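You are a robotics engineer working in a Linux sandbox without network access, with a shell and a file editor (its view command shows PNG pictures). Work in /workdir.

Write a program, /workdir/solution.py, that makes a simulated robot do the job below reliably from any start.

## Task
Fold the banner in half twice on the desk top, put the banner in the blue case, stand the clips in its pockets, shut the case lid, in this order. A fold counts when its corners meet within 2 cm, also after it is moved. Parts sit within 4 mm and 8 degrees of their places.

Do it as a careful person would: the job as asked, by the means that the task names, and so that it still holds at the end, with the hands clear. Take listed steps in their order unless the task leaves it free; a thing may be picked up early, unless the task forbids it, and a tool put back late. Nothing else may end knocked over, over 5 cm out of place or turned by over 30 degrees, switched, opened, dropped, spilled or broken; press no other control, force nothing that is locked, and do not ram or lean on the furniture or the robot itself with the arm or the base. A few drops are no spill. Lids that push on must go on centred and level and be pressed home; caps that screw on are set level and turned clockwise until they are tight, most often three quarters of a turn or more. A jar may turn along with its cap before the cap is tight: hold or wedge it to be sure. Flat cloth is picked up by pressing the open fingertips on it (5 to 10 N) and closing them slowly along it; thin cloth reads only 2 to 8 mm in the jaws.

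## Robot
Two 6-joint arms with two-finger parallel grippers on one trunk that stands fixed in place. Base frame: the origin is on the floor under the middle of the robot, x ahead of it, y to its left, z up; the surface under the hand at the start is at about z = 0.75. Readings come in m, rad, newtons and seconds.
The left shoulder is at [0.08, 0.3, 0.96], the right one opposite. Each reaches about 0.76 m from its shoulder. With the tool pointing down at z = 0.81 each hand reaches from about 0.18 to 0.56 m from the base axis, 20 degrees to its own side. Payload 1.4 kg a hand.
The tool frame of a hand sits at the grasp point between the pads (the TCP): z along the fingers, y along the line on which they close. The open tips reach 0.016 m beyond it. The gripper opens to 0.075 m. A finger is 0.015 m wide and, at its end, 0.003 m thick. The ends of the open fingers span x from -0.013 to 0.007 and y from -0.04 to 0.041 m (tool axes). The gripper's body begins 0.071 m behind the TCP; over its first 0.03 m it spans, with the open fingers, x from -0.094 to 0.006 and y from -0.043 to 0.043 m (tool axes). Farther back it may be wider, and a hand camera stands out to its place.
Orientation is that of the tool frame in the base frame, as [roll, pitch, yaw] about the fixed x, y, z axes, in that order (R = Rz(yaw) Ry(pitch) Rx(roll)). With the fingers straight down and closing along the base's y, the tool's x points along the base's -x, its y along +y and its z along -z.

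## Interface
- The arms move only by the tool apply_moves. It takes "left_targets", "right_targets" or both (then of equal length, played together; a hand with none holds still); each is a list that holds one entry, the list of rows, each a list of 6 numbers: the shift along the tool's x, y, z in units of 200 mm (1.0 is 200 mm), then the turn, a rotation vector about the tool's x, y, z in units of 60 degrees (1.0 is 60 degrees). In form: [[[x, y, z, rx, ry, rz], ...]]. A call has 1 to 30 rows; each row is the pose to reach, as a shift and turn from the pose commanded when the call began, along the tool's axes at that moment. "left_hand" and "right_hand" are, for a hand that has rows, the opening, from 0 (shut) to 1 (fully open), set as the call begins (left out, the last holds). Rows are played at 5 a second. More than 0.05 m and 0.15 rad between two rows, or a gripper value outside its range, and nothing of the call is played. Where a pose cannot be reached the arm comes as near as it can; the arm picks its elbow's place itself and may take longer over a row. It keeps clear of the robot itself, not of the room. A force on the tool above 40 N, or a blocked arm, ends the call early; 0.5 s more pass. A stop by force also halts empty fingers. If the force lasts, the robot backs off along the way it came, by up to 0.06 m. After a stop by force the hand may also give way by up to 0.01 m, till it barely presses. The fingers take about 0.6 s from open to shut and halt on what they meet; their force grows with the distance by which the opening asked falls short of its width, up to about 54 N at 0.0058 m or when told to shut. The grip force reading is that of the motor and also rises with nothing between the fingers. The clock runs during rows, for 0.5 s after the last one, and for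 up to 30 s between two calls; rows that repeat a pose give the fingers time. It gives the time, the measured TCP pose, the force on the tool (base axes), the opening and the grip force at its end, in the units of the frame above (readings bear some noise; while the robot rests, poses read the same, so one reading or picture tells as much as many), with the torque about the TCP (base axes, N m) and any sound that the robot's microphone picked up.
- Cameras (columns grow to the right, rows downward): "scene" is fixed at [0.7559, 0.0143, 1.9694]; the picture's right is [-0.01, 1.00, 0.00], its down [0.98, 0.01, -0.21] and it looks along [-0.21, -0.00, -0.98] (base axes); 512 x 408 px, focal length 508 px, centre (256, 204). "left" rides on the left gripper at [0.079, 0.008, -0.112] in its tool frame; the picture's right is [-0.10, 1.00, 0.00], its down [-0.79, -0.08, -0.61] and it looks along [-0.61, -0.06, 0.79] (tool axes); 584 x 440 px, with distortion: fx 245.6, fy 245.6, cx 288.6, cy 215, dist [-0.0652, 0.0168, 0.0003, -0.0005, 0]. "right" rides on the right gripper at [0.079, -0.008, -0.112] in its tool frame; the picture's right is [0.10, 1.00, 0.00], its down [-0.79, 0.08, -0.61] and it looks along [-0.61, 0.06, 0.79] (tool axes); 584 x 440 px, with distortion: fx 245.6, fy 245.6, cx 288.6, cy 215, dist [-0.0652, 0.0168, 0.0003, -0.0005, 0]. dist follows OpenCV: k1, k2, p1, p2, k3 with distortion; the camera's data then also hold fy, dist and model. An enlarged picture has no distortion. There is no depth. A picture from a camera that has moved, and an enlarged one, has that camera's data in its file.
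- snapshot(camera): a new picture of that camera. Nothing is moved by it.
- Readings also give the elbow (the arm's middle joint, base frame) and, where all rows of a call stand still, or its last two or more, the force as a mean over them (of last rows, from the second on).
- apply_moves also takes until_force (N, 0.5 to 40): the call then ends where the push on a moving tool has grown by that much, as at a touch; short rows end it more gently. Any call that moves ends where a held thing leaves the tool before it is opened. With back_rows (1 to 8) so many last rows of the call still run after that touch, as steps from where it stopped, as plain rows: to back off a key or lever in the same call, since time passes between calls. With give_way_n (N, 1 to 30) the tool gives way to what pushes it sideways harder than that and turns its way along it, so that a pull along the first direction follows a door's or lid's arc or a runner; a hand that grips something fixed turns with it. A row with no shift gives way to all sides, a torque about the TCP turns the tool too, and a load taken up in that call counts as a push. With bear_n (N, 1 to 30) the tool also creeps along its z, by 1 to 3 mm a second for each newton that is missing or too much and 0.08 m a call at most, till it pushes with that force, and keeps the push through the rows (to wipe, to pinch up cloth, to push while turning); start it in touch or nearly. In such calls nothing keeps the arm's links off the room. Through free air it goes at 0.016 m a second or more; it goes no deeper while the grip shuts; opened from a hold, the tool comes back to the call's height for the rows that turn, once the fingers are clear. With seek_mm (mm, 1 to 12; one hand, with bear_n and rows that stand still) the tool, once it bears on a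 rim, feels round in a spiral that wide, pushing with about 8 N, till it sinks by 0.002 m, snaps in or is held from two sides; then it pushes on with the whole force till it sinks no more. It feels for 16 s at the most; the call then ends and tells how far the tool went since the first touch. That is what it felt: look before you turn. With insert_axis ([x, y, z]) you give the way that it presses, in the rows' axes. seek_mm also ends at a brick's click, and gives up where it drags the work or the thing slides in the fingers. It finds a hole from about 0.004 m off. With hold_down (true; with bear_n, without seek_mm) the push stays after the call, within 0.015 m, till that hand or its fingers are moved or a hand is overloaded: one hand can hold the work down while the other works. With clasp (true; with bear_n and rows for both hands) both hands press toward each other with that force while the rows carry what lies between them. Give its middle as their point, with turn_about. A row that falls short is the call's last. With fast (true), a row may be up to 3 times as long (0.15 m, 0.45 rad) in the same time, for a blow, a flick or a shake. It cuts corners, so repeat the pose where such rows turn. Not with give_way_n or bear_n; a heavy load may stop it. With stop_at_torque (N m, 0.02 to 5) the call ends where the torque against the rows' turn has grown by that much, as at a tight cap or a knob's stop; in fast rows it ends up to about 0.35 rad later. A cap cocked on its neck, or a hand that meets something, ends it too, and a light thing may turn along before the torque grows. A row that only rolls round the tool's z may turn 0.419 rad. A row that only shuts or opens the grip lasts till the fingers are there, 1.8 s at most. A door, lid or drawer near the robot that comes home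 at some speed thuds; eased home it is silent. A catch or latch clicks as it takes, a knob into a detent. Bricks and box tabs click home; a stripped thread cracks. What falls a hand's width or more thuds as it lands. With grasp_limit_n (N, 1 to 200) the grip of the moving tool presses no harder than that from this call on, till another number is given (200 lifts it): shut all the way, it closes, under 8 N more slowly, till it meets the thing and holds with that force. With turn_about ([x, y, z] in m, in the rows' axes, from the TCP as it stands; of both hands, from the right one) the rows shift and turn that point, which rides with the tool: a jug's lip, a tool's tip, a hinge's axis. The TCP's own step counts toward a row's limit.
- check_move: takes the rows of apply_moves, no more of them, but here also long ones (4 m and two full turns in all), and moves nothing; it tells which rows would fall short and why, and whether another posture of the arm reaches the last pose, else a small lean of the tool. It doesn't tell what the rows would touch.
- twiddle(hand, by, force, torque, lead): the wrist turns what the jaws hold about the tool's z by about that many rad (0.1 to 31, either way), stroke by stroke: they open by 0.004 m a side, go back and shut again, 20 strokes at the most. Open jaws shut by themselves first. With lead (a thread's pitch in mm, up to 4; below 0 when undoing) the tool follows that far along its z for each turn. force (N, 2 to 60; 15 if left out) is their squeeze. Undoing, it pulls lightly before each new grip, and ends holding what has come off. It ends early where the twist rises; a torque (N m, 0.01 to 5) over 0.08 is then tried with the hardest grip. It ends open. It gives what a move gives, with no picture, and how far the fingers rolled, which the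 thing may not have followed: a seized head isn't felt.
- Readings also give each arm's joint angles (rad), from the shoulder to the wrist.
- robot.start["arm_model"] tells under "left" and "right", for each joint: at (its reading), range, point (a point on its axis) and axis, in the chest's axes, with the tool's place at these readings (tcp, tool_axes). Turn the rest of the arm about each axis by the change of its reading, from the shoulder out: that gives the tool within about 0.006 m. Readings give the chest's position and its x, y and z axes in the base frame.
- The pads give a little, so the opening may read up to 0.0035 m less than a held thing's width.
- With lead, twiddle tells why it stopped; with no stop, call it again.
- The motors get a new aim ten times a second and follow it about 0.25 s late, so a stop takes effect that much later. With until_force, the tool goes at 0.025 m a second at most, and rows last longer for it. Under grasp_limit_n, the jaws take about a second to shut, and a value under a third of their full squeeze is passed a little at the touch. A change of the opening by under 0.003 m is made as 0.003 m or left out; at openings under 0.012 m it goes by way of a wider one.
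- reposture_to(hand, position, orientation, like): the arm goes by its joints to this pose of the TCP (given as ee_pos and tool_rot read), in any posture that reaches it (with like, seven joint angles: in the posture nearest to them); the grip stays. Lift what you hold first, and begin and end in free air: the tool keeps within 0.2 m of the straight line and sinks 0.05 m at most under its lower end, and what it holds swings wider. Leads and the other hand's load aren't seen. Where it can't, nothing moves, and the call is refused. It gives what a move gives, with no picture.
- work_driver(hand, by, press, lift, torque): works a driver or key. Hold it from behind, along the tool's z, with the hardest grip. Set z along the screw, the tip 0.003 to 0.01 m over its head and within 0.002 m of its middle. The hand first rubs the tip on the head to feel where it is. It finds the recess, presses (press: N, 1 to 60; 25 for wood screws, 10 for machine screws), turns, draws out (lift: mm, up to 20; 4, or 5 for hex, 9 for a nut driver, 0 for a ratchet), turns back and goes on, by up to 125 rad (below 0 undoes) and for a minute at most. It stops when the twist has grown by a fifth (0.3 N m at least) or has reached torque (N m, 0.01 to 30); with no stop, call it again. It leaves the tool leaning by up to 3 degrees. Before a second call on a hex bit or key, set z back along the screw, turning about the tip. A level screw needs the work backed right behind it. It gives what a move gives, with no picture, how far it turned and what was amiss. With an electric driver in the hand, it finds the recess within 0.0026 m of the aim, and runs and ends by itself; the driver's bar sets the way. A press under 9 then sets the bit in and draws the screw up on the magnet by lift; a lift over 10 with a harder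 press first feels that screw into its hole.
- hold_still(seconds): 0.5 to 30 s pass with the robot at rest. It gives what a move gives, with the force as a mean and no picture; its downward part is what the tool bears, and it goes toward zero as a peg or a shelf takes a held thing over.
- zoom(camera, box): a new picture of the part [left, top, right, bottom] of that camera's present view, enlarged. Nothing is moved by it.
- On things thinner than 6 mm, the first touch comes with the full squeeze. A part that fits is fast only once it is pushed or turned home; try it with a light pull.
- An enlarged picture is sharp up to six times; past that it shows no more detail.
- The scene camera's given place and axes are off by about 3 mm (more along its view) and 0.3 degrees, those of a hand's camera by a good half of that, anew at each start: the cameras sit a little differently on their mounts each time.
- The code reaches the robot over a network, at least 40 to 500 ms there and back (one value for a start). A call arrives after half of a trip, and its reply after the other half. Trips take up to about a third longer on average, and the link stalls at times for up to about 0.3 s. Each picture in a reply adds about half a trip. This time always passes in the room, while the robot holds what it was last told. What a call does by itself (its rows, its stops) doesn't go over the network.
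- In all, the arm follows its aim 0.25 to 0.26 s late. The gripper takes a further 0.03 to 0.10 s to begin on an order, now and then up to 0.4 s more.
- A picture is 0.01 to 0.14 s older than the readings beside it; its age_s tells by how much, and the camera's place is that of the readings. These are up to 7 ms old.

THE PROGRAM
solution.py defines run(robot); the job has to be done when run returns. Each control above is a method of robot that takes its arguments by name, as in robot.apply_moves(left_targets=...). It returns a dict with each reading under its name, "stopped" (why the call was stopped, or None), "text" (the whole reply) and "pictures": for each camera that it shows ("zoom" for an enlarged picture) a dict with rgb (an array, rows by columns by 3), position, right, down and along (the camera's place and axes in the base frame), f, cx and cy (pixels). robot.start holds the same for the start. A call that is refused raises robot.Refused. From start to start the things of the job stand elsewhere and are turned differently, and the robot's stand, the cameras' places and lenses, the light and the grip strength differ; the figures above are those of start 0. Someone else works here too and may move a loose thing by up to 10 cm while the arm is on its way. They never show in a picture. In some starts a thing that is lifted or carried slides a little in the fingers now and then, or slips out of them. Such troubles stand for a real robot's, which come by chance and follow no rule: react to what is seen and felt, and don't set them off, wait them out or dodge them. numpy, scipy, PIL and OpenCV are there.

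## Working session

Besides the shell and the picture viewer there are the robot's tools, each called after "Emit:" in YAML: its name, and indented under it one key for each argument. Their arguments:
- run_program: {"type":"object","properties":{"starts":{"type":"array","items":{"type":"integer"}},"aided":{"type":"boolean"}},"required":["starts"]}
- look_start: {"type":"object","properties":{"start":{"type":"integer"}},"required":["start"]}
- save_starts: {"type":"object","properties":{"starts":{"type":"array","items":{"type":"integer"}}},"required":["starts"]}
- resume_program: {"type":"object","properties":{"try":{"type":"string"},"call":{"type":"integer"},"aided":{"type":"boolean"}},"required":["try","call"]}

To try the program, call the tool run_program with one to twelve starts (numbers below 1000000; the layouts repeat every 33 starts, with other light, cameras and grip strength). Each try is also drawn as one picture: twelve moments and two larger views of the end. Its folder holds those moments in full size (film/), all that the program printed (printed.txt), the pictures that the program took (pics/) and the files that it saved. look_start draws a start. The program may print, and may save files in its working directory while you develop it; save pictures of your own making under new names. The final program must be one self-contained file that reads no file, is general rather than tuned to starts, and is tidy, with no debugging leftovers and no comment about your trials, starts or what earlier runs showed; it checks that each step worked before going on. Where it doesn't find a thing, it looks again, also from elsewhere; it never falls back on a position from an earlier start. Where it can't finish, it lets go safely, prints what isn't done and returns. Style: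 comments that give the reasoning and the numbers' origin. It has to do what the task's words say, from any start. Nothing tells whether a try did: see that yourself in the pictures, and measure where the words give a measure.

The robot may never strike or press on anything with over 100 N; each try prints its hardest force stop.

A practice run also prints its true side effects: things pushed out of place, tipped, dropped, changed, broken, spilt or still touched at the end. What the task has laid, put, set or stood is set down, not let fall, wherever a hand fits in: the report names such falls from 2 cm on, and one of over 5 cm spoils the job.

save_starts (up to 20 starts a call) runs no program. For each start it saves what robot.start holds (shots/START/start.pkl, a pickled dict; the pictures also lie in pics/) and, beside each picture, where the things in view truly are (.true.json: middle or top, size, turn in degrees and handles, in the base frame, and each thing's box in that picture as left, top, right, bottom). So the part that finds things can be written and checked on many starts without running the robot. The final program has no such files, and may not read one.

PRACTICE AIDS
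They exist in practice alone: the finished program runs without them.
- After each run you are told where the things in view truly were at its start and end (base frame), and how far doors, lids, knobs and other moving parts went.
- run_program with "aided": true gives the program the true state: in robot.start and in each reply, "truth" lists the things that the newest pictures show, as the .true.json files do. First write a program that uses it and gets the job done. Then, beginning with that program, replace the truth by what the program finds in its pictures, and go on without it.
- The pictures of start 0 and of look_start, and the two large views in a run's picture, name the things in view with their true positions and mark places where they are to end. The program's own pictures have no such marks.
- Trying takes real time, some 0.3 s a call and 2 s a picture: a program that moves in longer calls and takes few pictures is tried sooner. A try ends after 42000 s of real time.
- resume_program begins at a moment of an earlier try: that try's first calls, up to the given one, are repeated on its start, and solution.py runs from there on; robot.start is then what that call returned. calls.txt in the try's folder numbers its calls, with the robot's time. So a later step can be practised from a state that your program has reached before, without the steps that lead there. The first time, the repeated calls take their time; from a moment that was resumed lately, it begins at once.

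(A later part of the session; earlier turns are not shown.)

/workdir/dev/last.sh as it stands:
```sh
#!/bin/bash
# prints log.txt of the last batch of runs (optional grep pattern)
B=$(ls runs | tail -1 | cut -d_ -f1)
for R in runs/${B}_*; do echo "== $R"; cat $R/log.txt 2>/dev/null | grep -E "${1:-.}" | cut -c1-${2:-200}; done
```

Emit:
run_program:
  starts: [0,1,2,3,4,5,6,10,13,16,22,24]
  aided: true

```text
start 0: the program ran to its end; ended at 289 s after 169 calls; force stops 0; side effects: none; picture: runs/024_start0/film.png
truly, at the start (base frame, m): banner middle [0.558, 0.104, 0.769], its own corners [[0.41, 0.13, 0.774], [0.492, 0.093, 0.751], [0.665, 0.091, 0.751], [0.648, 0.201, 0.751]], 28% lying open; desk top top [0.535, 0.01, 0.75], turned -90.0 degrees; banner case top [0.466, -0.315, 0.754], turned -90.0 degrees; orange banner clip middle [0.506, 0.49, 0.765], turned -175.0 degrees; orange banner clip middle [0.563, 0.251, 0.765], turned 34.0 degrees; orange banner clip middle [0.606, 0.327, 0.765], turned -106.0 degrees; orange banner clip middle [0.433, 0.323, 0.765], turned -97.0 degrees; case lid middle [0.601, -0.315, 0.924], turned to 105.0 degrees (shut 0.0, open 105.0); blue case middle [0.435, -0.315, 0.772], turned -90.0 degrees
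truly, at the end (base frame, m): banner middle [0.419, 0.134, 0.761], its own corners [[0.438, 0.18, 0.768], [0.373, 0.132, 0.781], [0.364, -0.049, 0.751], [0.472, 0.059, 0.758]], 28% lying open; desk top top [0.535, 0.01, 0.75], turned -90.0 degrees; banner case top [0.466, -0.315, 0.754], turned -90.0 degrees; orange banner clip middle [0.506, 0.49, 0.765], turned -175.0 degrees; orange banner clip middle [0.424, 0.471, 0.765], turned 25.0 degrees; orange banner clip middle [0.362, 0.468, 0.765], turned -151.0 degrees; orange banner clip middle [0.296, 0.462, 0.765], turned -145.0 degrees; case lid middle [0.601, -0.315, 0.924], turned to 105.0 degrees (shut 0.0, open 105.0); blue case middle [0.435, -0.315, 0.772], turned -90.0 degrees
truly, parts that move: case lid turns from 0 (shut) to 105 (open) degrees: 105 at the start, 105 to 105 on the way, 105 at the end; right cable flap turns from 0 (shut) to 100 (open) degrees: -0 at the start, -0 to -0 on the way, -0 at the end

start 1: the program ran to its end; ended at 290 s after 197 calls; force stops 0; side effects: none; picture: runs/024_start1/film.png
truly, at the start (base frame, m): banner middle [0.502, 0.054, 0.767], its own corners [[0.371, 0.095, 0.752], [0.44, 0.039, 0.752], [0.577, 0.075, 0.751], [0.599, 0.141, 0.752]], 26% lying open; desk top top [0.535, 0.01, 0.75], turned -90.0 degrees; banner case top [0.466, -0.315, 0.754], turned -90.0 degrees; orange banner clip middle [0.315, 0.32, 0.765], turned 0.0 degrees; orange banner clip middle [0.495, 0.275, 0.765], turned 41.0 degrees; orange banner clip middle [0.507, 0.459, 0.765], turned 25.0 degrees; orange banner clip middle [0.372, 0.443, 0.765], turned -131.0 degrees; case lid middle [0.601, -0.315, 0.924], turned to 105.0 degrees (shut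 0.0, open 105.0); blue case middle [0.435, -0.315, 0.772], turned -90.0 degrees
truly, at the end (base frame, m): banner middle [0.388, 0.146, 0.768], its own corners [[0.305, 0.134, 0.759], [0.421, 0.032, 0.751], [0.403, 0.156, 0.751], [0.5, 0.207, 0.762]], 27% lying open; desk top top [0.535, 0.01, 0.75], turned -90.0 degrees; banner case top [0.466, -0.315, 0.754], turned -90.0 degrees; orange banner clip middle [0.292, 0.478, 0.765], turned 37.0 degrees; orange banner clip middle [0.42, 0.481, 0.765], turned 26.0 degrees; orange banner clip middle [0.507, 0.459, 0.765], turned 25.0 degrees; orange banner clip middle [0.372, 0.443, 0.765], turned -131.0 degrees; case lid middle [0.601, -0.315, 0.924], turned to 105.0 degrees (shut 0.0, open 105.0); blue case middle [0.435, -0.315, 0.772], turned -90.0 degrees
truly, parts that move: case lid turns from 0 (shut) to 105 (open) degrees: 105 at the start, 105 to 105 on the way, 105 at the end; right cable flap turns from 0 (shut) to 100 (open) degrees: -0 at the start, -0 to -0 on the way, -0 at the end

start 2: the program ran to its end; ended at 334 s after 176 calls; force stops 0; side effects: none; picture: runs/024_start2/film.png
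truly, at the start (base frame, m): banner middle [0.403, 0.177, 0.772], its own corners [[0.264, 0.204, 0.766], [0.35, 0.17, 0.751], [0.477, 0.211, 0.751], [0.357, 0.166, 0.805]], 22% lying open; desk top top [0.485, 0.06, 0.75], turned -90.0 degrees; banner case top [0.416, -0.265, 0.754], turned -90.0 degrees; orange banner clip middle [0.333, 0.458, 0.765], turned 155.0 degrees; orange banner clip middle [0.248, 0.49, 0.765], turned 132.0 degrees; orange banner clip middle [0.393, 0.419, 0.765], turned -73.0 degrees; orange banner clip middle [0.65, 0.471, 0.765], turned 80.0 degrees; case lid middle [0.551, -0.265, 0.924], turned to 105.0 degrees (shut 0.0, open 105.0); blue case middle [0.385, -0.265, 0.772], turned -90.0 degrees; sheet of paper middle [0.37, 0.872, 0.75], its own corners [[0.483, 1.015, 0.75], [0.273, 1.026, 0.75], [0.257, 0.729, 0.75], [0.467, 0.718, 0.75]], 100% lying open; sheet of paper middle [0.455, 0.903, 0.751], its own corners [[0.61, 0.809, 0.75], [0.596, 1.018, 0.75], [0.3, 0.997, 0.751], [0.314, 0.788, 0.751]], 100% lying open
truly, at the end (base frame, m): banner middle [0.375, 0.226, 0.77], its own corners [[0.407, 0.198, 0.752], [0.32, 0.225, 0.751], [0.477, 0.222, 0.766], [0.298, 0.202, 0.75]], 16% lying open; desk top top [0.485, 0.06, 0.75], turned -90.0 degrees; banner case top [0.416, -0.265, 0.754], turned -90.0 degrees; orange banner clip middle [0.333, 0.458, 0.765], turned 155.0 degrees; orange banner clip middle [0.248, 0.49, 0.765], turned 132.0 degrees; orange banner clip middle [0.295, 0.515, 0.765], turned -140.0 degrees; orange banner clip middle [0.65, 0.471, 0.765], turned 80.0 degrees; case lid middle [0.551, -0.265, 0.924], turned to 105.0 degrees (shut 0.0, open 105.0); blue case middle [0.385, -0.265, 0.772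], turned -90.0 degrees; place card middle [0.3, -0.79, 0.751], turned -85.0 degrees
truly, parts that move: case lid turns from 0 (shut) to 105 (open) degrees: 105 at the start, 105 to 105 on the way, 105 at the end; right cable flap turns from 0 (shut) to 100 (open) degrees: -0 at the start, -0 to -0 on the way, -0 at the end

start 3: the program ran to its end; ended at 401 s after 277 calls; force stops 0; side effects: banner is still touched; picture: runs/024_start3/film.png
truly, at the start (base frame, m): banner middle [0.485, 0.092, 0.773], its own corners [[0.355, 0.111, 0.76], [0.431, 0.087, 0.751], [0.589, 0.081, 0.751], [0.458, 0.128, 0.796]], 23% lying open; desk top top [0.535, 0.01, 0.75], turned -90.0 degrees; banner case top [0.466, -0.315, 0.754], turned -90.0 degrees; orange banner clip middle [0.365, 0.334, 0.765], turned -121.0 degrees; orange banner clip middle [0.458, 0.289, 0.765], turned -152.0 degrees; orange banner clip middle [0.317, 0.443, 0.765], turned 8.0 degrees; orange banner clip middle [0.527, 0.344, 0.765], turned 117.0 degrees; case lid middle [0.601, -0.315, 0.924], turned to 105.0 degrees (shut 0.0, open 105.0); blue case middle [0.435, -0.315, 0.772], turned -90.0 degrees
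truly, at the end (base frame, m): banner middle [0.605, 0.112, 0.76], its own corners [[0.568, -0.017, 0.768], [0.649, 0.197, 0.755], [0.472, 0.181, 0.751], [0.611, -0.018, 0.754]], 32% lying open; desk top top [0.535, 0.01, 0.75], turned -90.0 degrees; banner case top [0.466, -0.315, 0.754], turned -90.0 degrees; orange banner clip middle [0.317, 0.519, 0.765], turned -157.0 degrees; orange banner clip middle [0.411, 0.485, 0.765], turned -155.0 degrees; orange banner clip middle [0.317, 0.443, 0.765], turned 8.0 degrees; orange banner clip middle [0.468, 0.485, 0.765], turned -157.0 degrees; case lid middle [0.601, -0.315, 0.924], turned to 105.0 degrees (shut 0.0, open 105.0); right cable flap middle [0.842, 0.251, 0.752], turned to -0.0 degrees (shut 0.0, open 100.0); blue case middle [0.435, -0.315, 0.772], turned -90.0 degrees
truly, parts that move: case lid turns from 0 (shut) to 105 (open) degrees: 105 at the start, 105 to 105 on the way, 105 at the end; right cable flap turns from 0 (shut) to 100 (open) degrees: -0 at the start, -0 to -0 on the way, -0 at the end

start 4: the program ran to its end; ended at 401 s after 263 calls; force stops 0; side effects: banner is still touched; picture: runs/024_start4/film.png
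truly, at the start (base frame, m): banner middle [0.518, 0.002, 0.77], its own corners [[0.384, 0.037, 0.776], [0.457, -0.007, 0.75], [0.636, -0.019, 0.751], [0.621, 0.103, 0.752]], 25% lying open; desk top top [0.585, -0.14, 0.75], turned -90.0 degrees; banner case top [0.516, -0.465, 0.754], turned -90.0 degrees; orange banner clip middle [0.538, 0.104, 0.765], turned 60.0 degrees; orange banner clip middle [0.405, 0.137, 0.765], turned 7.0 degrees; orange banner clip middle [0.371, 0.272, 0.765], turned 7.0 degrees; orange banner clip middle [0.447, 0.213, 0.765], turned -106.0 degrees; case lid middle [0.651, -0.465, 0.924], turned to 105.0 degrees (shut 0.0, open 105.0); blue case middle [0.485, -0.465, 0.772], turned -90.0 degrees; sheet of paper middle [0.47, 0.672, 0.75], its own corners [[0.583, 0.815, 0.75], [0.373, 0.826, 0.75], [0.357, 0.529, 0.75], [0.567, 0.518, 0.75]], 100% lying open; sheet of paper middle [0.555, 0.703, 0.751], its own corners [[0.71, 0.609, 0.75], [0.696, 0.818, 0.75], [0.4, 0.797, 0.751], [0.414, 0.588, 0.751]], 100% lying open
truly, at the end (base frame, m): banner middle [0.433, 0.107, 0.803], its own corners [[0.338, 0.091, 0.751], [0.504, -0.085, 0.751], [0.372, 0.222, 0.751], [0.422, 0.193, 0.922]], 33% lying open; desk top top [0.585, -0.14, 0.75], turned -90.0 degrees; banner case top [0.516, -0.465, 0.754], turned -90.0 degrees; orange banner clip middle [0.615, 0.312, 0.765], turned 2.0 degrees; orange banner clip middle [0.37, 0.274, 0.765], turned 5.0 degrees; case lid middle [0.651, -0.465, 0.924], turned to 105.0 degrees (shut 0.0, open 105.0); blue case middle [0.485, -0.465, 0.772], turned -90.0 degrees; right cable flap middle [0.892, 0.101, 0.752], turned to -0.0 degrees (shut 0.0, open 100.0)
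truly, parts that move: case lid turns from 0 (shut) to 105 (open) degrees: 105 at the start, 105 to 105 on the way, 105 at the end; right cable flap turns from 0 (shut) to 100 (open) degrees: -0 at the start, -0 to -0 on the way, -0 at the end

start 5: the program ran to its end; ended at 402 s after 214 calls; force stops 0; side effects: banner is still touched; picture: runs/024_start5/film.png
truly, at the start (base frame, m): banner middle [0.571, -0.041, 0.766], its own corners [[0.43, -0.028, 0.779], [0.504, -0.056, 0.752], [0.67, -0.058, 0.751], [0.693, 0.071, 0.751]], 32% lying open; desk top top [0.585, -0.14, 0.75], turned -90.0 degrees; banner case top [0.516, -0.465, 0.754], turned -90.0 degrees; orange banner clip middle [0.542, 0.171, 0.765], turned -94.0 degrees; orange banner clip middle [0.361, 0.077, 0.765], turned 74.0 degrees; orange banner clip middle [0.729, 0.115, 0.765], turned -40.0 degrees; orange banner clip middle [0.405, 0.329, 0.765], turned 99.0 degrees; case lid middle [0.651, -0.465, 0.924], turned to 105.0 degrees (shut 0.0, open 105.0); blue case middle [0.485, -0.465, 0.772], turned -90.0 degrees; sheet of paper middle [0.47, 0.672, 0.75], its own corners [[0.583, 0.815, 0.75], [0.373, 0.826, 0.75], [0.357, 0.529, 0.75], [0.567, 0.518, 0.75]], 100% lying open
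truly, at the end (base frame, m): banner middle [0.406, 0.119, 0.796], its own corners [[0.411, 0.213, 0.946], [0.414, 0.066, 0.765], [0.438, -0.086, 0.751], [0.306, 0.089, 0.751]], 29% lying open; desk top top [0.585, -0.14, 0.75], turned -90.0 degrees; banner case top [0.516, -0.465, 0.754], turned -90.0 degrees; orange banner clip middle [0.543, 0.323, 0.765], turned 3.0 degrees; orange banner clip middle [0.478, 0.325, 0.765], turned -176.0 degrees; orange banner clip middle [0.732, 0.116, 0.765], turned -43.0 degrees; orange banner clip middle [0.405, 0.329, 0.765], turned 99.0 degrees; case lid middle [0.651, -0.465, 0.924], turned to 105.0 degrees (shut 0.0, open 105.0); blue case middle [0.485, -0.465, 0.772], turned -90.0 degrees
truly, parts that move: case lid turns from 0 (shut) to 105 (open) degrees: 105 at the start, 105 to 105 on the way, 105 at the end; right cable flap turns from 0 (shut) to 100 (open) degrees: -0 at the start, -0 to -0 on the way, -0 at the end

start 6: the program ran to its end; ended at 351 s after 196 calls; force stops 0; side effects: none; picture: runs/024_start6/film.png
truly, at the start (base frame, m): banner middle [0.586, 0.134, 0.766], its own corners [[0.461, 0.215, 0.751], [0.523, 0.143, 0.752], [0.676, 0.11, 0.751], [0.687, 0.161, 0.754]], 29% lying open; desk top top [0.535, 0.06, 0.75], turned -90.0 degrees; banner case top [0.466, -0.265, 0.754], turned -90.0 degrees; orange banner clip middle [0.454, 0.322, 0.765], turned 140.0 degrees; orange banner clip middle [0.333, 0.47, 0.765], turned 138.0 degrees; orange banner clip middle [0.721, 0.351, 0.765], turned -114.0 degrees; orange banner clip middle [0.581, 0.269, 0.765], turned 169.0 degrees; case lid middle [0.601, -0.265, 0.924], turned to 105.0 degrees (shut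 0.0, open 105.0); blue case middle [0.435, -0.265, 0.772], turned -90.0 degrees
truly, at the end (base frame, m): banner middle [0.361, 0.209, 0.765], its own corners [[0.368, 0.096, 0.751], [0.284, 0.158, 0.758], [0.535, 0.252, 0.751], [0.377, 0.224, 0.754]], 26% lying open; desk top top [0.535, 0.06, 0.75], turned -90.0 degrees; banner case top [0.466, -0.265, 0.754], turned -90.0 degrees; orange banner clip middle [0.392, 0.509, 0.765], turned -147.0 degrees; orange banner clip middle [0.333, 0.47, 0.765], turned 138.0 degrees; orange banner clip middle [0.721, 0.351, 0.765], turned -114.0 degrees; orange banner clip middle [0.464, 0.512, 0.765], turned 118.0 degrees; case lid middle [0.601, -0.265, 0.924], turned to 105.0 degrees (shut 0.0, open 105.0); place card middle [0.35, -0.79, 0.751], turned -85.0 degrees; blue case middle [0.435, -0.265, 0.772], turned -90.0 degrees
truly, parts that move: case lid turns from 0 (shut) to 105 (open) degrees: 105 at the start, 105 to 105 on the way, 105 at the end; right cable flap turns from 0 (shut) to 100 (open) degrees: -0 at the start, -0 to -0 on the way, -0 at the end

start 10: the program ran to its end; ended at 395 s after 214 calls; force stops 1, the hardest at 40 N; side effects: none; picture: runs/024_start10/film.png
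truly, at the start (base frame, m): banner middle [0.577, 0.201, 0.773], its own corners [[0.451, 0.269, 0.766], [0.519, 0.205, 0.751], [0.685, 0.155, 0.763], [0.591, 0.252, 0.796]], 22% lying open; desk top top [0.585, 0.06, 0.75], turned -90.0 degrees; banner case top [0.516, -0.265, 0.754], turned -90.0 degrees; orange banner clip middle [0.564, 0.467, 0.765], turned -133.0 degrees; orange banner clip middle [0.546, 0.291, 0.765], turned -87.0 degrees; orange banner clip middle [0.536, 0.391, 0.765], turned 101.0 degrees; orange banner clip middle [0.431, 0.424, 0.765], turned -120.0 degrees; case lid middle [0.651, -0.265, 0.924], turned to 105.0 degrees (shut 0.0, open 105.0); blue case middle [0.485, -0.265, 0.772], turned -90.0 degrees; sheet of paper middle [0.47, 0.872, 0.75], its own corners [[0.583, 1.015, 0.75], [0.373, 1.026, 0.75], [0.357, 0.729, 0.75], [0.567, 0.718, 0.75]], 100% lying open; sheet of paper middle [0.555, 0.903, 0.751], its own corners [[0.71, 0.809, 0.75], [0.696, 1.018, 0.75], [0.4, 0.997, 0.751], [0.414, 0.788, 0.751]], 100% lying open
truly, at the end (base frame, m): banner middle [0.546, 0.165, 0.756], its own corners [[0.389, 0.116, 0.756], [0.513, 0.217, 0.751], [0.545, 0.255, 0.768], [0.511, 0.092, 0.766]], 40% lying open; desk top top [0.585, 0.06, 0.75], turned -90.0 degrees; banner case top [0.516, -0.265, 0.754], turned -90.0 degrees; orange banner clip middle [0.417, 0.521, 0.765], turned -149.0 degrees; orange banner clip middle [0.499, 0.528, 0.765], turned -61.0 degrees; orange banner clip middle [0.47, 0.469, 0.765], turned 105.0 degrees; orange banner clip middle [0.358, 0.522, 0.765], turned -142.0 degrees; case lid middle [0.651, -0.265, 0.924], turned to 105.0 degrees (shut 0.0, open 105.0); blue case middle [0.485,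 -0.265, 0.772], turned -90.0 degrees; place card middle [0.4, -0.79, 0.751], turned -85.0 degrees
truly, parts that move: case lid turns from 0 (shut) to 105 (open) degrees: 105 at the start, 105 to 105 on the way, 105 at the end; right cable flap turns from 0 (shut) to 100 (open) degrees: -0 at the start, -0 to -0 on the way, -0 at the end; back leaf of the table 9 card turns from 0 (shut) to 180 (open) degrees: -0 at the start, -0 to -0 on the way, -0 at the end

start 13: the program ran to its end; ended at 403 s after 220 calls; force stops 0; side effects: banner is still touched; picture: runs/024_start13/film.png
truly, at the start (base frame, m): banner middle [0.577, 0.269, 0.772], its own corners [[0.463, 0.358, 0.768], [0.511, 0.295, 0.751], [0.641, 0.271, 0.751], [0.55, 0.27, 0.801]], 23% lying open; desk top top [0.535, 0.21, 0.75], turned -90.0 degrees; banner case top [0.466, -0.115, 0.754], turned -90.0 degrees; orange banner clip middle [0.415, 0.672, 0.765], turned 101.0 degrees; orange banner clip middle [0.465, 0.528, 0.765], turned 62.0 degrees; orange banner clip middle [0.305, 0.642, 0.765], turned 136.0 degrees; orange banner clip middle [0.424, 0.595, 0.765], turned -1.0 degrees; case lid middle [0.601, -0.115, 0.924], turned to 105.0 degrees (shut 0.0, open 105.0); blue case middle [0.435, -0.115, 0.772], turned -90.0 degrees; place card middle [0.35, -0.64, 0.751], turned -85.0 degrees
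truly, at the end (base frame, m): banner middle [0.303, 0.082, 1.094], its own corners [[0.26, 0.108, 0.865], [0.345, 0.112, 0.99], [0.375, 0.029, 1.287], [0.286, 0.109, 1.097]], 10% lying open; desk top top [0.535, 0.21, 0.75], turned -90.0 degrees; banner case top [0.466, -0.115, 0.754], turned -90.0 degrees; orange banner clip middle [0.415, 0.672, 0.765], turned 101.0 degrees; orange banner clip middle [0.554, 0.673, 0.765], turned 37.0 degrees; orange banner clip middle [0.305, 0.642, 0.765], turned 136.0 degrees; orange banner clip middle [0.486, 0.668, 0.765], turned 41.0 degrees; case lid middle [0.601, -0.115, 0.924], turned to 105.0 degrees (shut 0.0, open 105.0); place card middle [0.35, -0.64, 0.751], turned -85.0 degrees
truly, parts that move: case lid turns from 0 (shut) to 105 (open) degrees: 105 at the start, 105 to 105 on the way, 105 at the end; right cable flap turns from 0 (shut) to 100 (open) degrees: -0 at the start, -0 to -0 on the way, -0 at the end

start 16: the program ran to its end; ended at 360 s after 220 calls; force stops 10, the hardest at 40 N; side effects: none; picture: runs/024_start16/film.png
truly, at the start (base frame, m): banner middle [0.549, -0.15, 0.768], its own corners [[0.43, -0.039, 0.76], [0.481, -0.119, 0.752], [0.619, -0.169, 0.751], [0.628, -0.154, 0.779]], 30% lying open; desk top top [0.535, -0.19, 0.75], turned -90.0 degrees; banner case top [0.466, -0.515, 0.754], turned -90.0 degrees; orange banner clip middle [0.374, 0.218, 0.765], turned 79.0 degrees; orange banner clip middle [0.294, 0.238, 0.765], turned 21.0 degrees; orange banner clip middle [0.278, 0.095, 0.765], turned -92.0 degrees; orange banner clip middle [0.437, 0.115, 0.765], turned 17.0 degrees; case lid middle [0.601, -0.515, 0.924], turned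 to 105.0 degrees (shut 0.0, open 105.0); blue case middle [0.435, -0.515, 0.772], turned -90.0 degrees; sheet of paper middle [0.42, 0.622, 0.75], its own corners [[0.533, 0.765, 0.75], [0.323, 0.776, 0.75], [0.307, 0.479, 0.75], [0.517, 0.468, 0.75]], 100% lying open; sheet of paper middle [0.505, 0.653, 0.751], its own corners [[0.66, 0.559, 0.75], [0.646, 0.768, 0.75], [0.35, 0.747, 0.751], [0.364, 0.538, 0.751]], 100% lying open; wipes canister middle [0.795, 0.492, 0.963], turned 57.0 degrees
truly, at the end (base frame, m): banner middle [0.624, 0.006, 0.76], its own corners [[0.551, 0.172, 0.773], [0.58, 0.195, 0.769], [0.665, -0.143, 0.751], [0.71, -0.112, 0.753]], 34% lying open; desk top top [0.535, -0.19, 0.75], turned -90.0 degrees; banner case top [0.466, -0.515, 0.754], turned -90.0 degrees; orange banner clip middle [0.374, 0.218, 0.765], turned 79.0 degrees; orange banner clip middle [0.294, 0.238, 0.765], turned 21.0 degrees; orange banner clip middle [0.412, 0.279, 0.765], turned -3.0 degrees; orange banner clip middle [0.477, 0.286, 0.765], turned -2.0 degrees; case lid middle [0.601, -0.515, 0.924], turned to 105.0 degrees (shut 0.0, open 105.0); blue case middle [0.435, -0.515, 0.772], turned -90.0 degrees; sheet of paper middle [0.42, 0.622, 0.75], its own corners [[0.533, 0.765, 0.75], [0.323, 0.776, 0.75], [0.307, 0.479, 0.75], [0.517, 0.468, 0.75]], 100% lying open
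truly, parts that move: case lid turns from 0 (shut) to 105 (open) degrees: 105 at the start, 105 to 105 on the way, 105 at the end; right cable flap turns from 0 (shut) to 100 (open) degrees: -0 at the start, -0 to -0 on the way, -0 at the end; right latch of the clear box turns from 0 (shut) to 158 (open) degrees: 158 at the start, 158 to 158 on the way, 158 at the end

start 22: the program ran to its end; ended at 405 s after 251 calls; force stops 0; side effects: banner is still touched; picture: runs/024_start22/film.png
truly, at the start (base frame, m): banner middle [0.576, 0.241, 0.776], its own corners [[0.449, 0.252, 0.764], [0.527, 0.222, 0.751], [0.679, 0.235, 0.751], [0.529, 0.251, 0.796]], 20% lying open; desk top top [0.585, 0.11, 0.75], turned -90.0 degrees; banner case top [0.516, -0.215, 0.754], turned -90.0 degrees; orange banner clip middle [0.548, 0.368, 0.765], turned -28.0 degrees; orange banner clip middle [0.51, 0.431, 0.765], turned 24.0 degrees; orange banner clip middle [0.391, 0.423, 0.765], turned 112.0 degrees; orange banner clip middle [0.683, 0.386, 0.765], turned 155.0 degrees; case lid middle [0.651, -0.215, 0.924], turned to 105.0 degrees (shut 0.0, open 105.0); blue case middle [0.485, -0.215, 0.772], turned -90.0 degrees; sheet of paper middle [0.47, 0.922, 0.75], its own corners [[0.583, 1.065, 0.75], [0.373, 1.076, 0.75], [0.357, 0.779, 0.75], [0.567, 0.768, 0.75]], 100% lying open
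truly, at the end (base frame, m): banner middle [0.479, 0.151, 0.754], its own corners [[0.663, 0.082, 0.78], [0.636, 0.261, 0.801], [0.283, 0.304, 0.743], [0.284, 0.012, 0.741]], 81% lying open; desk top top [0.585, 0.11, 0.75], turned -90.0 degrees; banner case top [0.516, -0.215, 0.754], turned -90.0 degrees; orange banner clip middle [0.506, 0.566, 0.765], turned 33.0 degrees; orange banner clip middle [0.428, 0.566, 0.765], turned 37.0 degrees; orange banner clip middle [0.36, 0.562, 0.765], turned -137.0 degrees; orange banner clip middle [0.578, 0.563, 0.765], turned -152.0 degrees; case lid middle [0.651, -0.215, 0.924], turned to 105.0 degrees (shut 0.0, open 105.0); right cable flap middle [0.892, 0.351, 0.752], turned to -0.0 degrees (shut 0.0, open 100.0); blue case middle [0.485, -0.215, 0.772], turned -90.0 degrees
truly, parts that move: case lid turns from 0 (shut) to 105 (open) degrees: 105 at the start, 105 to 105 on the way, 105 at the end; right cable flap turns from 0 (shut) to 100 (open) degrees: -0 at the start, -0 to -0 on the way, -0 at the end

start 24: the program ran to its end; ended at 342 s after 217 calls; force stops 1, the hardest at 43 N; side effects: none; picture: runs/024_start24/film.png
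truly, at the start (base frame, m): banner middle [0.439, 0.193, 0.768], its own corners [[0.354, 0.311, 0.776], [0.39, 0.231, 0.752], [0.498, 0.137, 0.751], [0.498, 0.192, 0.751]], 26% lying open; desk top top [0.485, 0.16, 0.75], turned -90.0 degrees; banner case top [0.416, -0.165, 0.754], turned -90.0 degrees; orange banner clip middle [0.589, 0.512, 0.765], turned 33.0 degrees; orange banner clip middle [0.233, 0.399, 0.765], turned -40.0 degrees; orange banner clip middle [0.422, 0.415, 0.765], turned -89.0 degrees; orange banner clip middle [0.348, 0.501, 0.765], turned 169.0 degrees; case lid middle [0.551, -0.165, 0.924], turned to 105.0 degrees (shut 0.0, open 105.0); blue case middle [0.385, -0.165, 0.772], turned -90.0 degrees; place card middle [0.3, -0.69, 0.751], turned -85.0 degrees; right cable flap middle [0.792, 0.401, 0.752], turned to -0.0 degrees (shut 0.0, open 100.0)
truly, at the end (base frame, m): banner middle [0.517, 0.298, 0.757], its own corners [[0.586, 0.119, 0.751], [0.353, 0.176, 0.762], [0.619, 0.434, 0.761], [0.465, 0.38, 0.763]], 46% lying open; desk top top [0.485, 0.16, 0.75], turned -90.0 degrees; banner case top [0.416, -0.165, 0.754], turned -90.0 degrees; orange banner clip middle [0.452, 0.618, 0.765], turned 41.0 degrees; orange banner clip middle [0.245, 0.619, 0.765], turned -30.0 degrees; orange banner clip middle [0.385, 0.62, 0.765], turned -135.0 degrees; orange banner clip middle [0.32, 0.619, 0.765], turned -128.0 degrees; case lid middle [0.551, -0.165, 0.924], turned to 105.0 degrees (shut 0.0, open 105.0); place card middle [0.3, -0.69, 0.751], turned -85.0 degrees
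truly, parts that move: case lid turns from 0 (shut) to 105 (open) degrees: 105 at the start, 105 to 105 on the way, 105 at the end; right cable flap turns from 0 (shut) to 100 (open) degrees: -0 at the start, -0 to -0 on the way, -0 at the end
```

```bash
cd /workdir; dev/last.sh "ROUND|taut|^.{0,14}edge |FOLD|STOP|Trace|Error|TEXT" 130 | sed -E 's/\|[0-9]+\]/]/; s/ROUND diagonal None/D/; s/ held.* lags//' | awk '/^==/{printf "\n%s ",$2; next}{printf "%s ",$0}' | cut -c1-900
```

```text
runs/024_start0 [84.4] D [133.9] taut 417 [2,5,9,18,30] [152.4] ROUND edge 0.5 [161.0] STOP apply_moves stopped in row 1 (left hand): the held thing left the tool; the commanded pose is now the measured on [163.1] STOP apply_moves stopped in row 1 (left hand): the held thing left the tool; the commanded pose is now the measured on [170.1] ROUND edge 0.5 [177.4] STOP apply_moves stopped in row 1 (right hand): the held thing left the tool; the commanded pose is now the measured o [186.3] ROUND edge 0.5 [193.8] STOP apply_moves stopped in row 1 (left hand): the held thing left the tool; the commanded pose is now the measured on [196.2] STOP apply_moves stopped in row 1 (left hand): the held thing left the tool; the commanded pose is now the measured on [202.1] ROUND diagonal 0.5 [211.3] STOP apply_moves stopped in row 1 (left hand): the held thing left the tool; the commanded pose is now th
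runs/024_start1 [52.4] D [59.3] STOP apply_moves stopped in row 1 (left hand): the held thing left the tool; the commanded pose is now the measured one [61.5] STOP apply_moves stopped in row 2 (left hand): the held thing left the tool; the commanded pose is now the measured one [66.3] D [105.6] taut 368 [6,16,29] [123.6] ROUND edge 0.4 [142.4] taut 262 [-4,-2,-1,7,25] [161.0] edge [520,226] [412,-64] off 10 bends 19 missing [16,6] [161.0] ROUND edge 0.3 [169.0] STOP apply_moves stopped in row 1 (left hand): the held thing left the tool; the commanded pose is now the measured o [171.1] STOP apply_moves stopped in row 1 (left hand): the held thing left the tool; the commanded pose is now the measured o [176.9] ROUND edge 0.3 [193.4] taut 214 [-4,7,23] [211.2] ROUND diagonal 0.3 [237.7] STOP apply_moves stopped in row 1 (right hand): the held thing left the tool; the commanded pose is now t
runs/024_start10 [121.3] D [171.6] taut 458 [1,3,5,4,8,14] [184.4] STOP apply_moves stopped in row 1 (right hand): the force on the tool passed its limit at 40 N (the readings are from  [192.5] ROUND edge 0.5 [230.4] taut 204 [3,16,33] [251.0] edge [438,221] [428,-64] off -14 bends 6 missing [7,8] [251.0] ROUND edge 0.3 [274.6] taut 241 [-4,-4,2,21] [295.1] edge [406,360] [332,89] off -20 bends 8 missing [7,5] 
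runs/024_start13 [62.6] D [96.1] D [143.2] taut 374 [7,14,23] [162.6] ROUND edge 0.5 [184.5] taut 176 [15,36] [204.1] ROUND diagonal 0.3 [239.4] STOP apply_moves stopped in row 1 (right hand): the held thing left the tool; the commanded pose is now the measured  [257.5] D [299.7] taut 325 [22] [320.1] ROUND diagonal 0.4 [364.7] taut 334 [20,38] [384.8] edge [414,416] [477,96] off 26 bends 9 missing [2,2] [384.8] ROUND diagonal 0.4 
runs/024_start16 [59.2] D [100.2] taut 349 [6,23] [113.6] STOP apply_moves stopped in row 1 (right hand): the force on the tool passed its limit at 40 N (the readings are from  [116.0] STOP apply_moves stopped in row 3 (right hand): the force on the tool passed its limit at 40 N (the readings are from  [123.9] ROUND diagonal 0.4 [160.9] taut 350 [7,22] [172.9] STOP apply_moves stopped in row 1 (right hand): the force on the tool passed its limit at 40 N (the readings are from [174.1] STOP apply_moves stopped in row 1 (right hand): the force on the tool passed its limit at 40 N (the readings are from [180.6] ROUND diagonal 0.4 [218.4] taut 344 [15,28] [231.9] STOP apply_moves stopped in row 1 (right hand): the force on the tool passed its limit at 40 N (the readings are from [232.9] STOP apply_moves stopped in row 3 (right hand): the force on the tool passed its limit at 40 N (the reading
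runs/024_start2 [47.5] D [96.6] taut 340 [15,32] [117.5] ROUND diagonal 0.4 [143.4] TEXT 80 right hand out of reach, approached as far as the arm can: row 14 (row 14: the arm would meet the robot's body [159.8] D [195.7] STOP apply_moves stopped in row 1 (right hand): the held thing left the tool; the commanded pose is now the measured  [211.1] D [220.3] STOP apply_moves stopped in row 1 (left hand): the held thing left the tool; the commanded pose is now the measured o [228.1] D [237.2] STOP apply_moves stopped in row 1 (left hand): the held thing left the tool; the commanded pose is now the measured o [245.0] D [281.6] STOP apply_moves stopped in row 1 (right hand): the held thing left the tool; the commanded pose is now the measured  [294.4] D 
runs/024_start22 [92.2] D [135.8] taut 338 [20,34] [154.4] ROUND diagonal 0.4 [196.0] taut 442 [-1,-1,3,4,15,30] [213.6] ROUND diagonal 0.5 [244.0] STOP apply_moves stopped in row 1 (right hand): the held thing left the tool; the commanded pose is now the measured  [255.6] D [296.4] taut 335 [19,37] [315.2] edge [422,301] [589,8] off 37 bends 7 missing [3,15] [315.2] ROUND diagonal 0.4 [356.9] taut 416 [1,1,5,17,31] [374.9] ROUND edge 0.5 [394.1] taut 213 [-1,3,24] 
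runs/024_start24 [82.5] D [119.2] taut 290 [] [137.9] ROUND diagonal 0.4 [167.0] STOP apply_moves stopped in row 1 (right hand): the held thing left the tool; the commanded pose is now the measured  [180.9] D [225.5] taut 390 [0,7,20,32] [243.0] ROUND edge 0.5 [249.9] STOP apply_moves stopped in row 1 (right hand): the held thing left the tool; the commanded pose is now the measured  [252.2] STOP apply_moves stopped in row 1 (right hand): the held thing left the tool; the commanded pose is now the measured  [257.7] ROUND edge 0.5 [266.1] STOP apply_moves stopped in row 1 (right hand): the held thing left the tool; the commanded pose is now the measured  [268.3] STOP apply_moves stopped in row 1 (left hand): the held thing left the tool; the commanded pose is now the measured o [274.2] ROUND edge 0.5 [279.9] STOP apply_moves stopped in row 3 (left hand): the force on the tool passed its l
runs/024_start3 [66.2] D [90.5] D [127.0] taut 351 [8,21] [138.0] STOP apply_moves stopped in row 1 (left hand): the arm was blocked; the commanded pose is now the measured one [142.3] STOP apply_moves stopped in row 14 (left hand): the arm was blocked; the commanded pose is now the measured one [146.3] STOP apply_moves stopped in row 2 (left hand): the arm was blocked; the commanded pose is now the measured one [147.8] STOP apply_moves stopped in row 2 (left hand): the arm was blocked; the commanded pose is now the measured one [149.3] ROUND edge 0.4 [156.9] STOP apply_moves stopped in row 1 (left hand): the held thing left the tool; the commanded pose is now the measured on [159.0] STOP apply_moves stopped in row 1 (left hand): the held thing left the tool; the commanded pose is now the measured on [164.8] ROUND edge 0.4 [183.0] taut 232 [0,2,9,30] [196.8] STOP apply_moves stopped in r
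runs/024_start4 [31.3] STOP apply_moves stopped in row 5 (left hand): the held thing left the tool; the commanded pose is now the measured one [87.2] D [95.2] STOP apply_moves stopped in row 1 (left hand): the held thing left the tool; the commanded pose is now the measured one [102.9] D [110.6] STOP apply_moves stopped in row 1 (left hand): the held thing left the tool; the commanded pose is now the measured on [117.9] D [153.3] D [191.9] taut 414 [3,3,7,18,33] [207.9] ROUND edge 0.5 [225.9] taut 188 [5,24] [243.8] edge [353,246] [335,-36] off -18 bends 5 missing [5,3] [261.9] STOP apply_moves stopped in row 1 (left hand): the held thing left the tool; the commanded pose is now the measured o [268.8] D [306.4] taut 340 [14,32] [324.4] ROUND edge 0.4 [332.2] STOP apply_moves stopped in row 1 (right hand): the held thing left the tool; the commanded pose is now the measured  [334.4] STOP 
runs/024_start5 [71.1] D [123.8] taut 374 [2,10,23] [142.3] ROUND edge 0.5 [167.3] taut 272 [1,3,2,5,19,40] [187.9] ROUND diagonal 0.4 [234.6] taut 363 [6,19,34] [254.5] ROUND edge 0.4 [282.4] taut 357 [0,0,-5,1,1,4,7,11,30] [302.9] ROUND edge 0.4 [312.2] STOP apply_moves stopped in row 1 (right hand): the held thing left the tool; the commanded pose is now the measured  [327.6] ROUND edge 0.4 [351.5] taut 227 [10,15,15,35] [372.9] ROUND diagonal 0.3 
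runs/024_start6 [64.4] D [109.0] taut 342 [12,30] [129.0] ROUND diagonal 0.4 [176.4] taut 418 [2,2,7,17,29] [195.4] ROUND edge 0.5 [204.6] STOP apply_moves stopped in row 1 (left hand): the held thing left the tool; the commanded pose is now the measured o [207.2] STOP apply_moves stopped in row 2 (left hand): the held thing left the tool; the commanded pose is now the measured o [214.5] ROUND edge 0.5 [223.7] STOP apply_moves stopped in row 1 (right hand): the held thing left the tool; the commanded pose is now the measured  [232.7] ROUND edge 0.5 [241.5] STOP apply_moves stopped in row 1 (left hand): the held thing left the tool; the commanded pose is now the measured o [251.5] ROUND diagonal 0.5 [285.0] STOP apply_moves stopped in row 1 (right hand): the held thing left the tool; the commanded pose is now the measured  [298.1] D [334.5] STOP apply_moves stopped in row 1 (right hand): 
```

```bash
cd /workdir && python3 - <<'P'
import glob,cv2,numpy as np
rows=[]
for n in (0,1,2,3,4,5):
    ims=[cv2.resize(cv2.imread(f),(150,116),interpolation=cv2.INTER_AREA) for f in sorted(glob.glob(f'runs/024_start{n}/view*.jpg'))][:14]
    ims+=[ims[0]*0]*(14-len(ims)); rows.append(np.hstack(ims))
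cv2.imwrite('v/a.png',np.vstack(rows))
P
```

```text
(no output)
```

View /workdir/v/a.png

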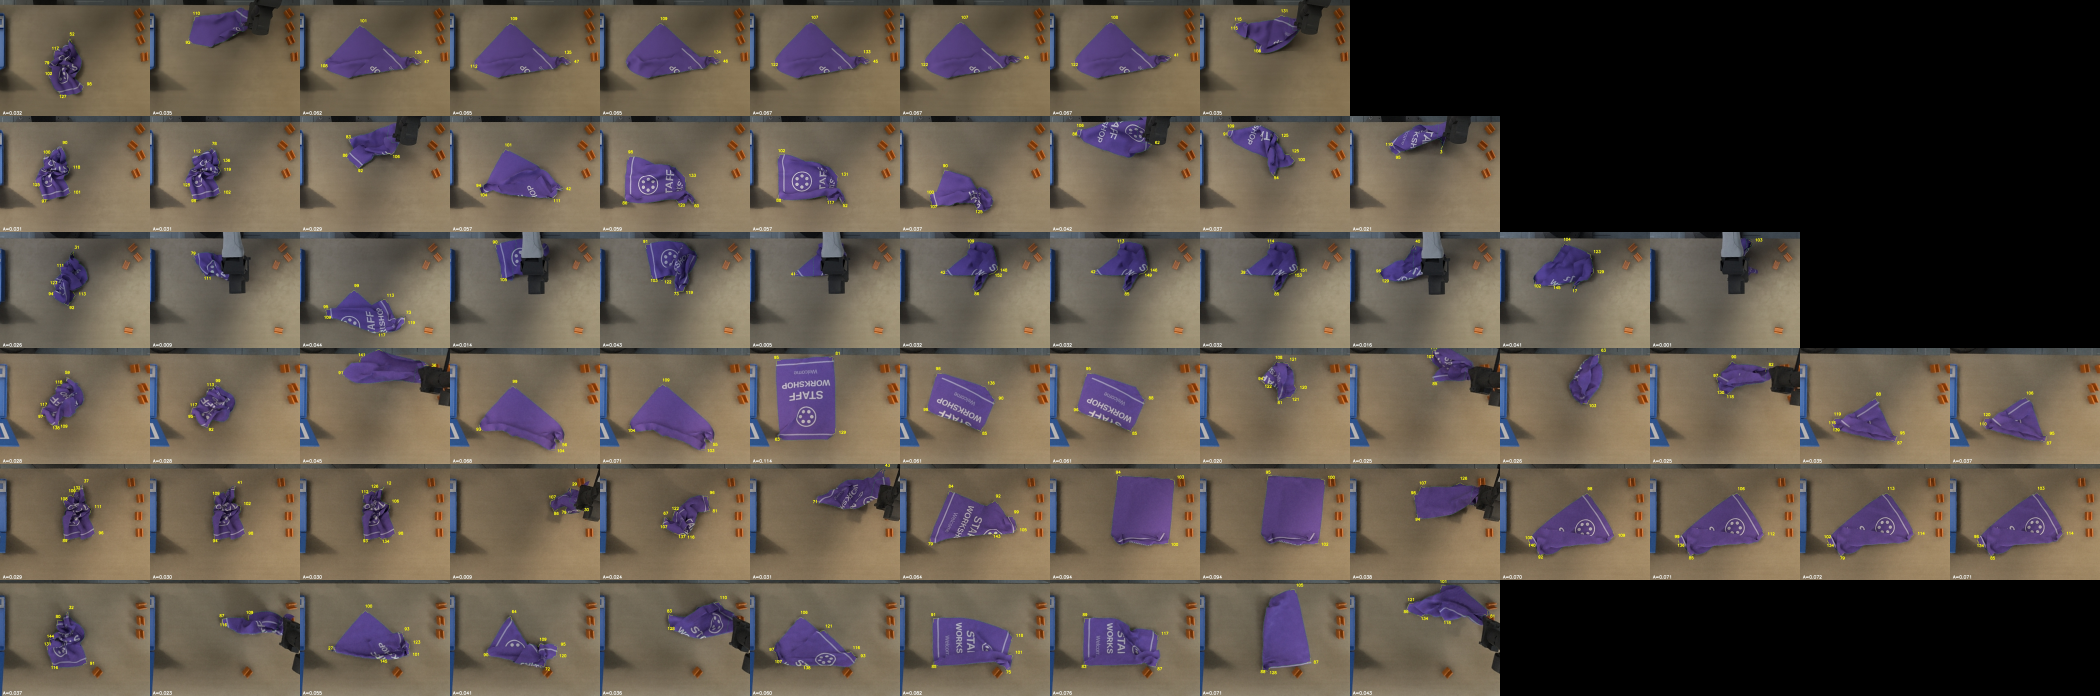

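```bash
cd /workdir && for n in 0 6; do grep -vE "cal |clips|sight|pick|gap 0.0[0-9]*$|put|checkpoint" runs/024_start$n/log.txt | sed -E 's/\|[0-9]+\]/]/; s/STOP apply_moves stopped in //; s/; the commanded.*//' | cut -c1-170 | head -30; done; grep -h "^.*pinch [lr]" runs/024_start0/log.txt | head -12 | cut -c1-150
```

```text
[1.9] case [438,-318] [ -0. 105.] 0.94
[84.4]   ban  [[410,130,24],[492,93,1],[665,91,1],[648,201,1]] 0.28 62 [93,173,111,249]
[84.4] ROUND diagonal None
[108.0]    single corners-left [[-1,1,2],[-1,-1,-13],[9,-9,-40],[7,-6,-33]]
[111.6]   ban  [[379,251,212],[283,221,54],[433,-29,1],[438,83,1]] 0.31 212 [187,296,112,276]
[133.9] taut 417 held 0.5 lags [2,5,9,18,30]
[133.9] lane [303,129] 0.0 cost 1.1
[139.7]    shaken corners-left [[0,-1,2],[0,-11,-11],[1,-40,0],[0,-26,-23]]
[152.4]   ban  [[532,381,8],[470,214,2],[557,-99,1],[347,80,1]] 0.53 34 [178,325,276,353]
[152.4] edges [('[535,378]', '[352,77]', '352'), ('[352,77]', '[553,-102]', '269')]
[152.4] ROUND edge 0.5
[161.0] row 1 (left hand): the held thing left the tool
[163.1] row 1 (left hand): the held thing left the tool
[170.1]   ban  [[532,380,8],[468,212,2],[556,-101,1],[337,82,1]] 0.55 34 [180,325,285,356]
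[170.1] edges [('[534,378]', '[341,80]', '355'), ('[341,80]', '[554,-104]', '281')]
[170.1] ROUND edge 0.5
[177.4] row 1 (right hand): the held thing left the tool
[186.3]   ban  [[529,377,8],[468,207,1],[546,-81,1],[337,82,1]] 0.55 35 [181,298,265,352]
[186.3] edges [('[532,374]', '[341,79]', '351'), ('[341,79]', '[550,-85]', '266')]
[186.3] ROUND edge 0.5
[193.8] row 1 (left hand): the held thing left the tool
[196.2] row 1 (left hand): the held thing left the tool
[202.1]   ban  [[529,376,8],[468,207,1],[548,-99,1],[331,84,1]] 0.56 35 [180,316,284,353]
[202.1] ROUND diagonal 0.5
[211.3] row 1 (left hand): the held thing left the tool
[219.5]   ban  [[516,380,9],[468,207,1],[548,-99,1],[331,84,1]] 0.56 35 [180,316,284,349]
[219.5] ROUND diagonal None
[228.7] row 1 (left hand): the held thing left the tool
[237.5]   ban  [[505,381,8],[468,207,1],[548,-99,1],[331,84,1]] 0.57 34 [178,316,284,344]
[237.5] ROUND diagonal None
[1.9] case [437,-270] [  0.4 105.4] 0.98
[64.4]   ban  [[461,215,1],[523,143,2],[676,110,1],[687,161,4]] 0.29 61 [95,157,52,232]
[64.4] ROUND diagonal None
[87.7]    single corners-left [[1,-1,0],[-1,4,-15],[0,-11,-38],[4,2,-33]]
[91.1]   ban  [[373,303,177],[294,294,89],[365,81,1],[413,193,13]] 0.25 207 [119,241,122,201]
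[109.0] taut 342 held 0.4 lags [12,30]
[109.0] lane [332,167] 0.0 cost 3.0
[115.8]    shaken corners-left [[2,0,-1],[-4,-1,-13],[5,-35,-1],[7,-30,-17]]
[129.0]   ban  [[616,347,1],[472,304,1],[624,-21,1],[540,55,1]] 0.35 32 [150,359,113,302]
[129.0] ROUND diagonal 0.4
[151.2]    single corners-left [[3,-6,-44],[-4,-8,-36],[1,-3,-1],[7,0,-16]]
[154.7]   ban  [[359,61,5],[303,110,12],[374,298,164],[416,240,36]] 0.27 211 [75,252,147,190]
[176.4] taut 418 held 0.5 lags [2,2,7,17,29]
[176.4] lane [302,187] 0.0 cost 2.7
[182.6]    shaken corners-left [[1,-41,-1],[-4,-28,-21],[2,-1,-3],[4,-7,-17]]
[195.4]   ban  [[569,-35,1],[332,107,13],[553,366,20],[426,299,7]] 0.56 32 [277,341,144,363]
[195.4] edges [('[520,418]', '[331,126]', '348'), ('[327,111]', '[567,-29]', '278')]
[195.4] ROUND edge 0.5
[204.6] row 1 (left hand): the held thing left the tool
[207.2] row 2 (left hand): the held thing left the tool
[214.5]   ban  [[568,-30,1],[344,108,18],[552,366,23],[425,298,6]] 0.57 32 [264,331,145,358]
[214.5] edges [('[520,418]', '[342,153]', '319'), ('[340,100]', '[567,-24]', '258')]
[214.5] ROUND edge 0.5
[223.7] row 1 (right hand): the held thing left the tool
[232.7]   ban  [[576,-18,1],[372,93,18],[566,379,24],[423,305,6]] 0.54 28 [233,346,162,357]
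[232.7] edges [('[526,422]', '[422,314]', '151'), ('[368,91]', '[573,-12]', '229')]
[232.7] ROUND edge 0.5
[241.5] row 1 (left hand): the held thing left the tool
[251.5]   ban  [[566,-5,1],[360,91,9],[565,378,23],[422,306,7]] 0.55 28 [227,353,161,343]
[251.5] ROUND diagonal 0.5
[98.9|325] pinch l [417,126] ang 52 yaw -88 tilt 0.0 askew 0  press 3,2,-1 shut 51,-1,3 up 42,-1,27 gap 0.0029
[124.9|559] pinch r [433,-29] ang 92 yaw 31 tilt 0.0 askew 0  press 3,3,5 shut 23,-4,5 up 35,4,16 gap 0.0018
[164.1|842] pinch l [352,77] ang 101 yaw -86 tilt 0.0 askew 0  press -2,1,-0 shut -9,2,-1 up -8,2,0 gap 0.0213
[164.1|845] pinch r [553,-102] ang 108 yaw 14 tilt 0.3 askew 0  press 3,-0,7 shut -12,-2,8 up -12,-2,8 gap 0.0227
[181.4|916] pinch l [341,80] ang 109 yaw -86 tilt 0.0 askew 0  press -2,-0,0 shut -5,-1,-0 up 30,2,19 gap 0.0475
[181.4|919] pinch r [554,-104] ang 112 yaw 18 tilt 0.3 askew 0  press 1,0,6 shut -4,-2,8 up 37,3,14 gap 0.046
[197.4|996] pinch l [341,79] ang 109 yaw -87 tilt 0.0 askew 0  press -1,1,-0 shut -3,1,-0 up -3,1,0 gap 0.0453
[197.4|999] pinch r [550,-85] ang 160 yaw 25 tilt 0.3 askew 0  press 0,-2,7 shut -5,-4,8 up -2,-4,8 gap 0.0444
[215.0|1086] pinch l [532,373] ang 45 yaw 81 tilt 0.0 askew 90  press 1,1,-2 shut -4,0,-1 up -1,-1,21 gap 0.0185
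[233.1|1169] pinch l [518,377] ang 45 yaw 95 tilt 0.0 askew 90  press -4,-1,-2 shut 3,-0,-1 up -6,-0,18 gap 0.0211
[253.6|1255] pinch l [508,378] ang 41 yaw -76 tilt 0.0 askew 90  press -1,3,-2 shut 1,3,-2 up 0,-0,24 gap 0.0022
[277.5|1450] pinch r [369,-52] ang 115 yaw 11 tilt 0.0 askew 0  press -2,3,4 shut 3,3,6 up 13,3,7 gap 0.0453
```

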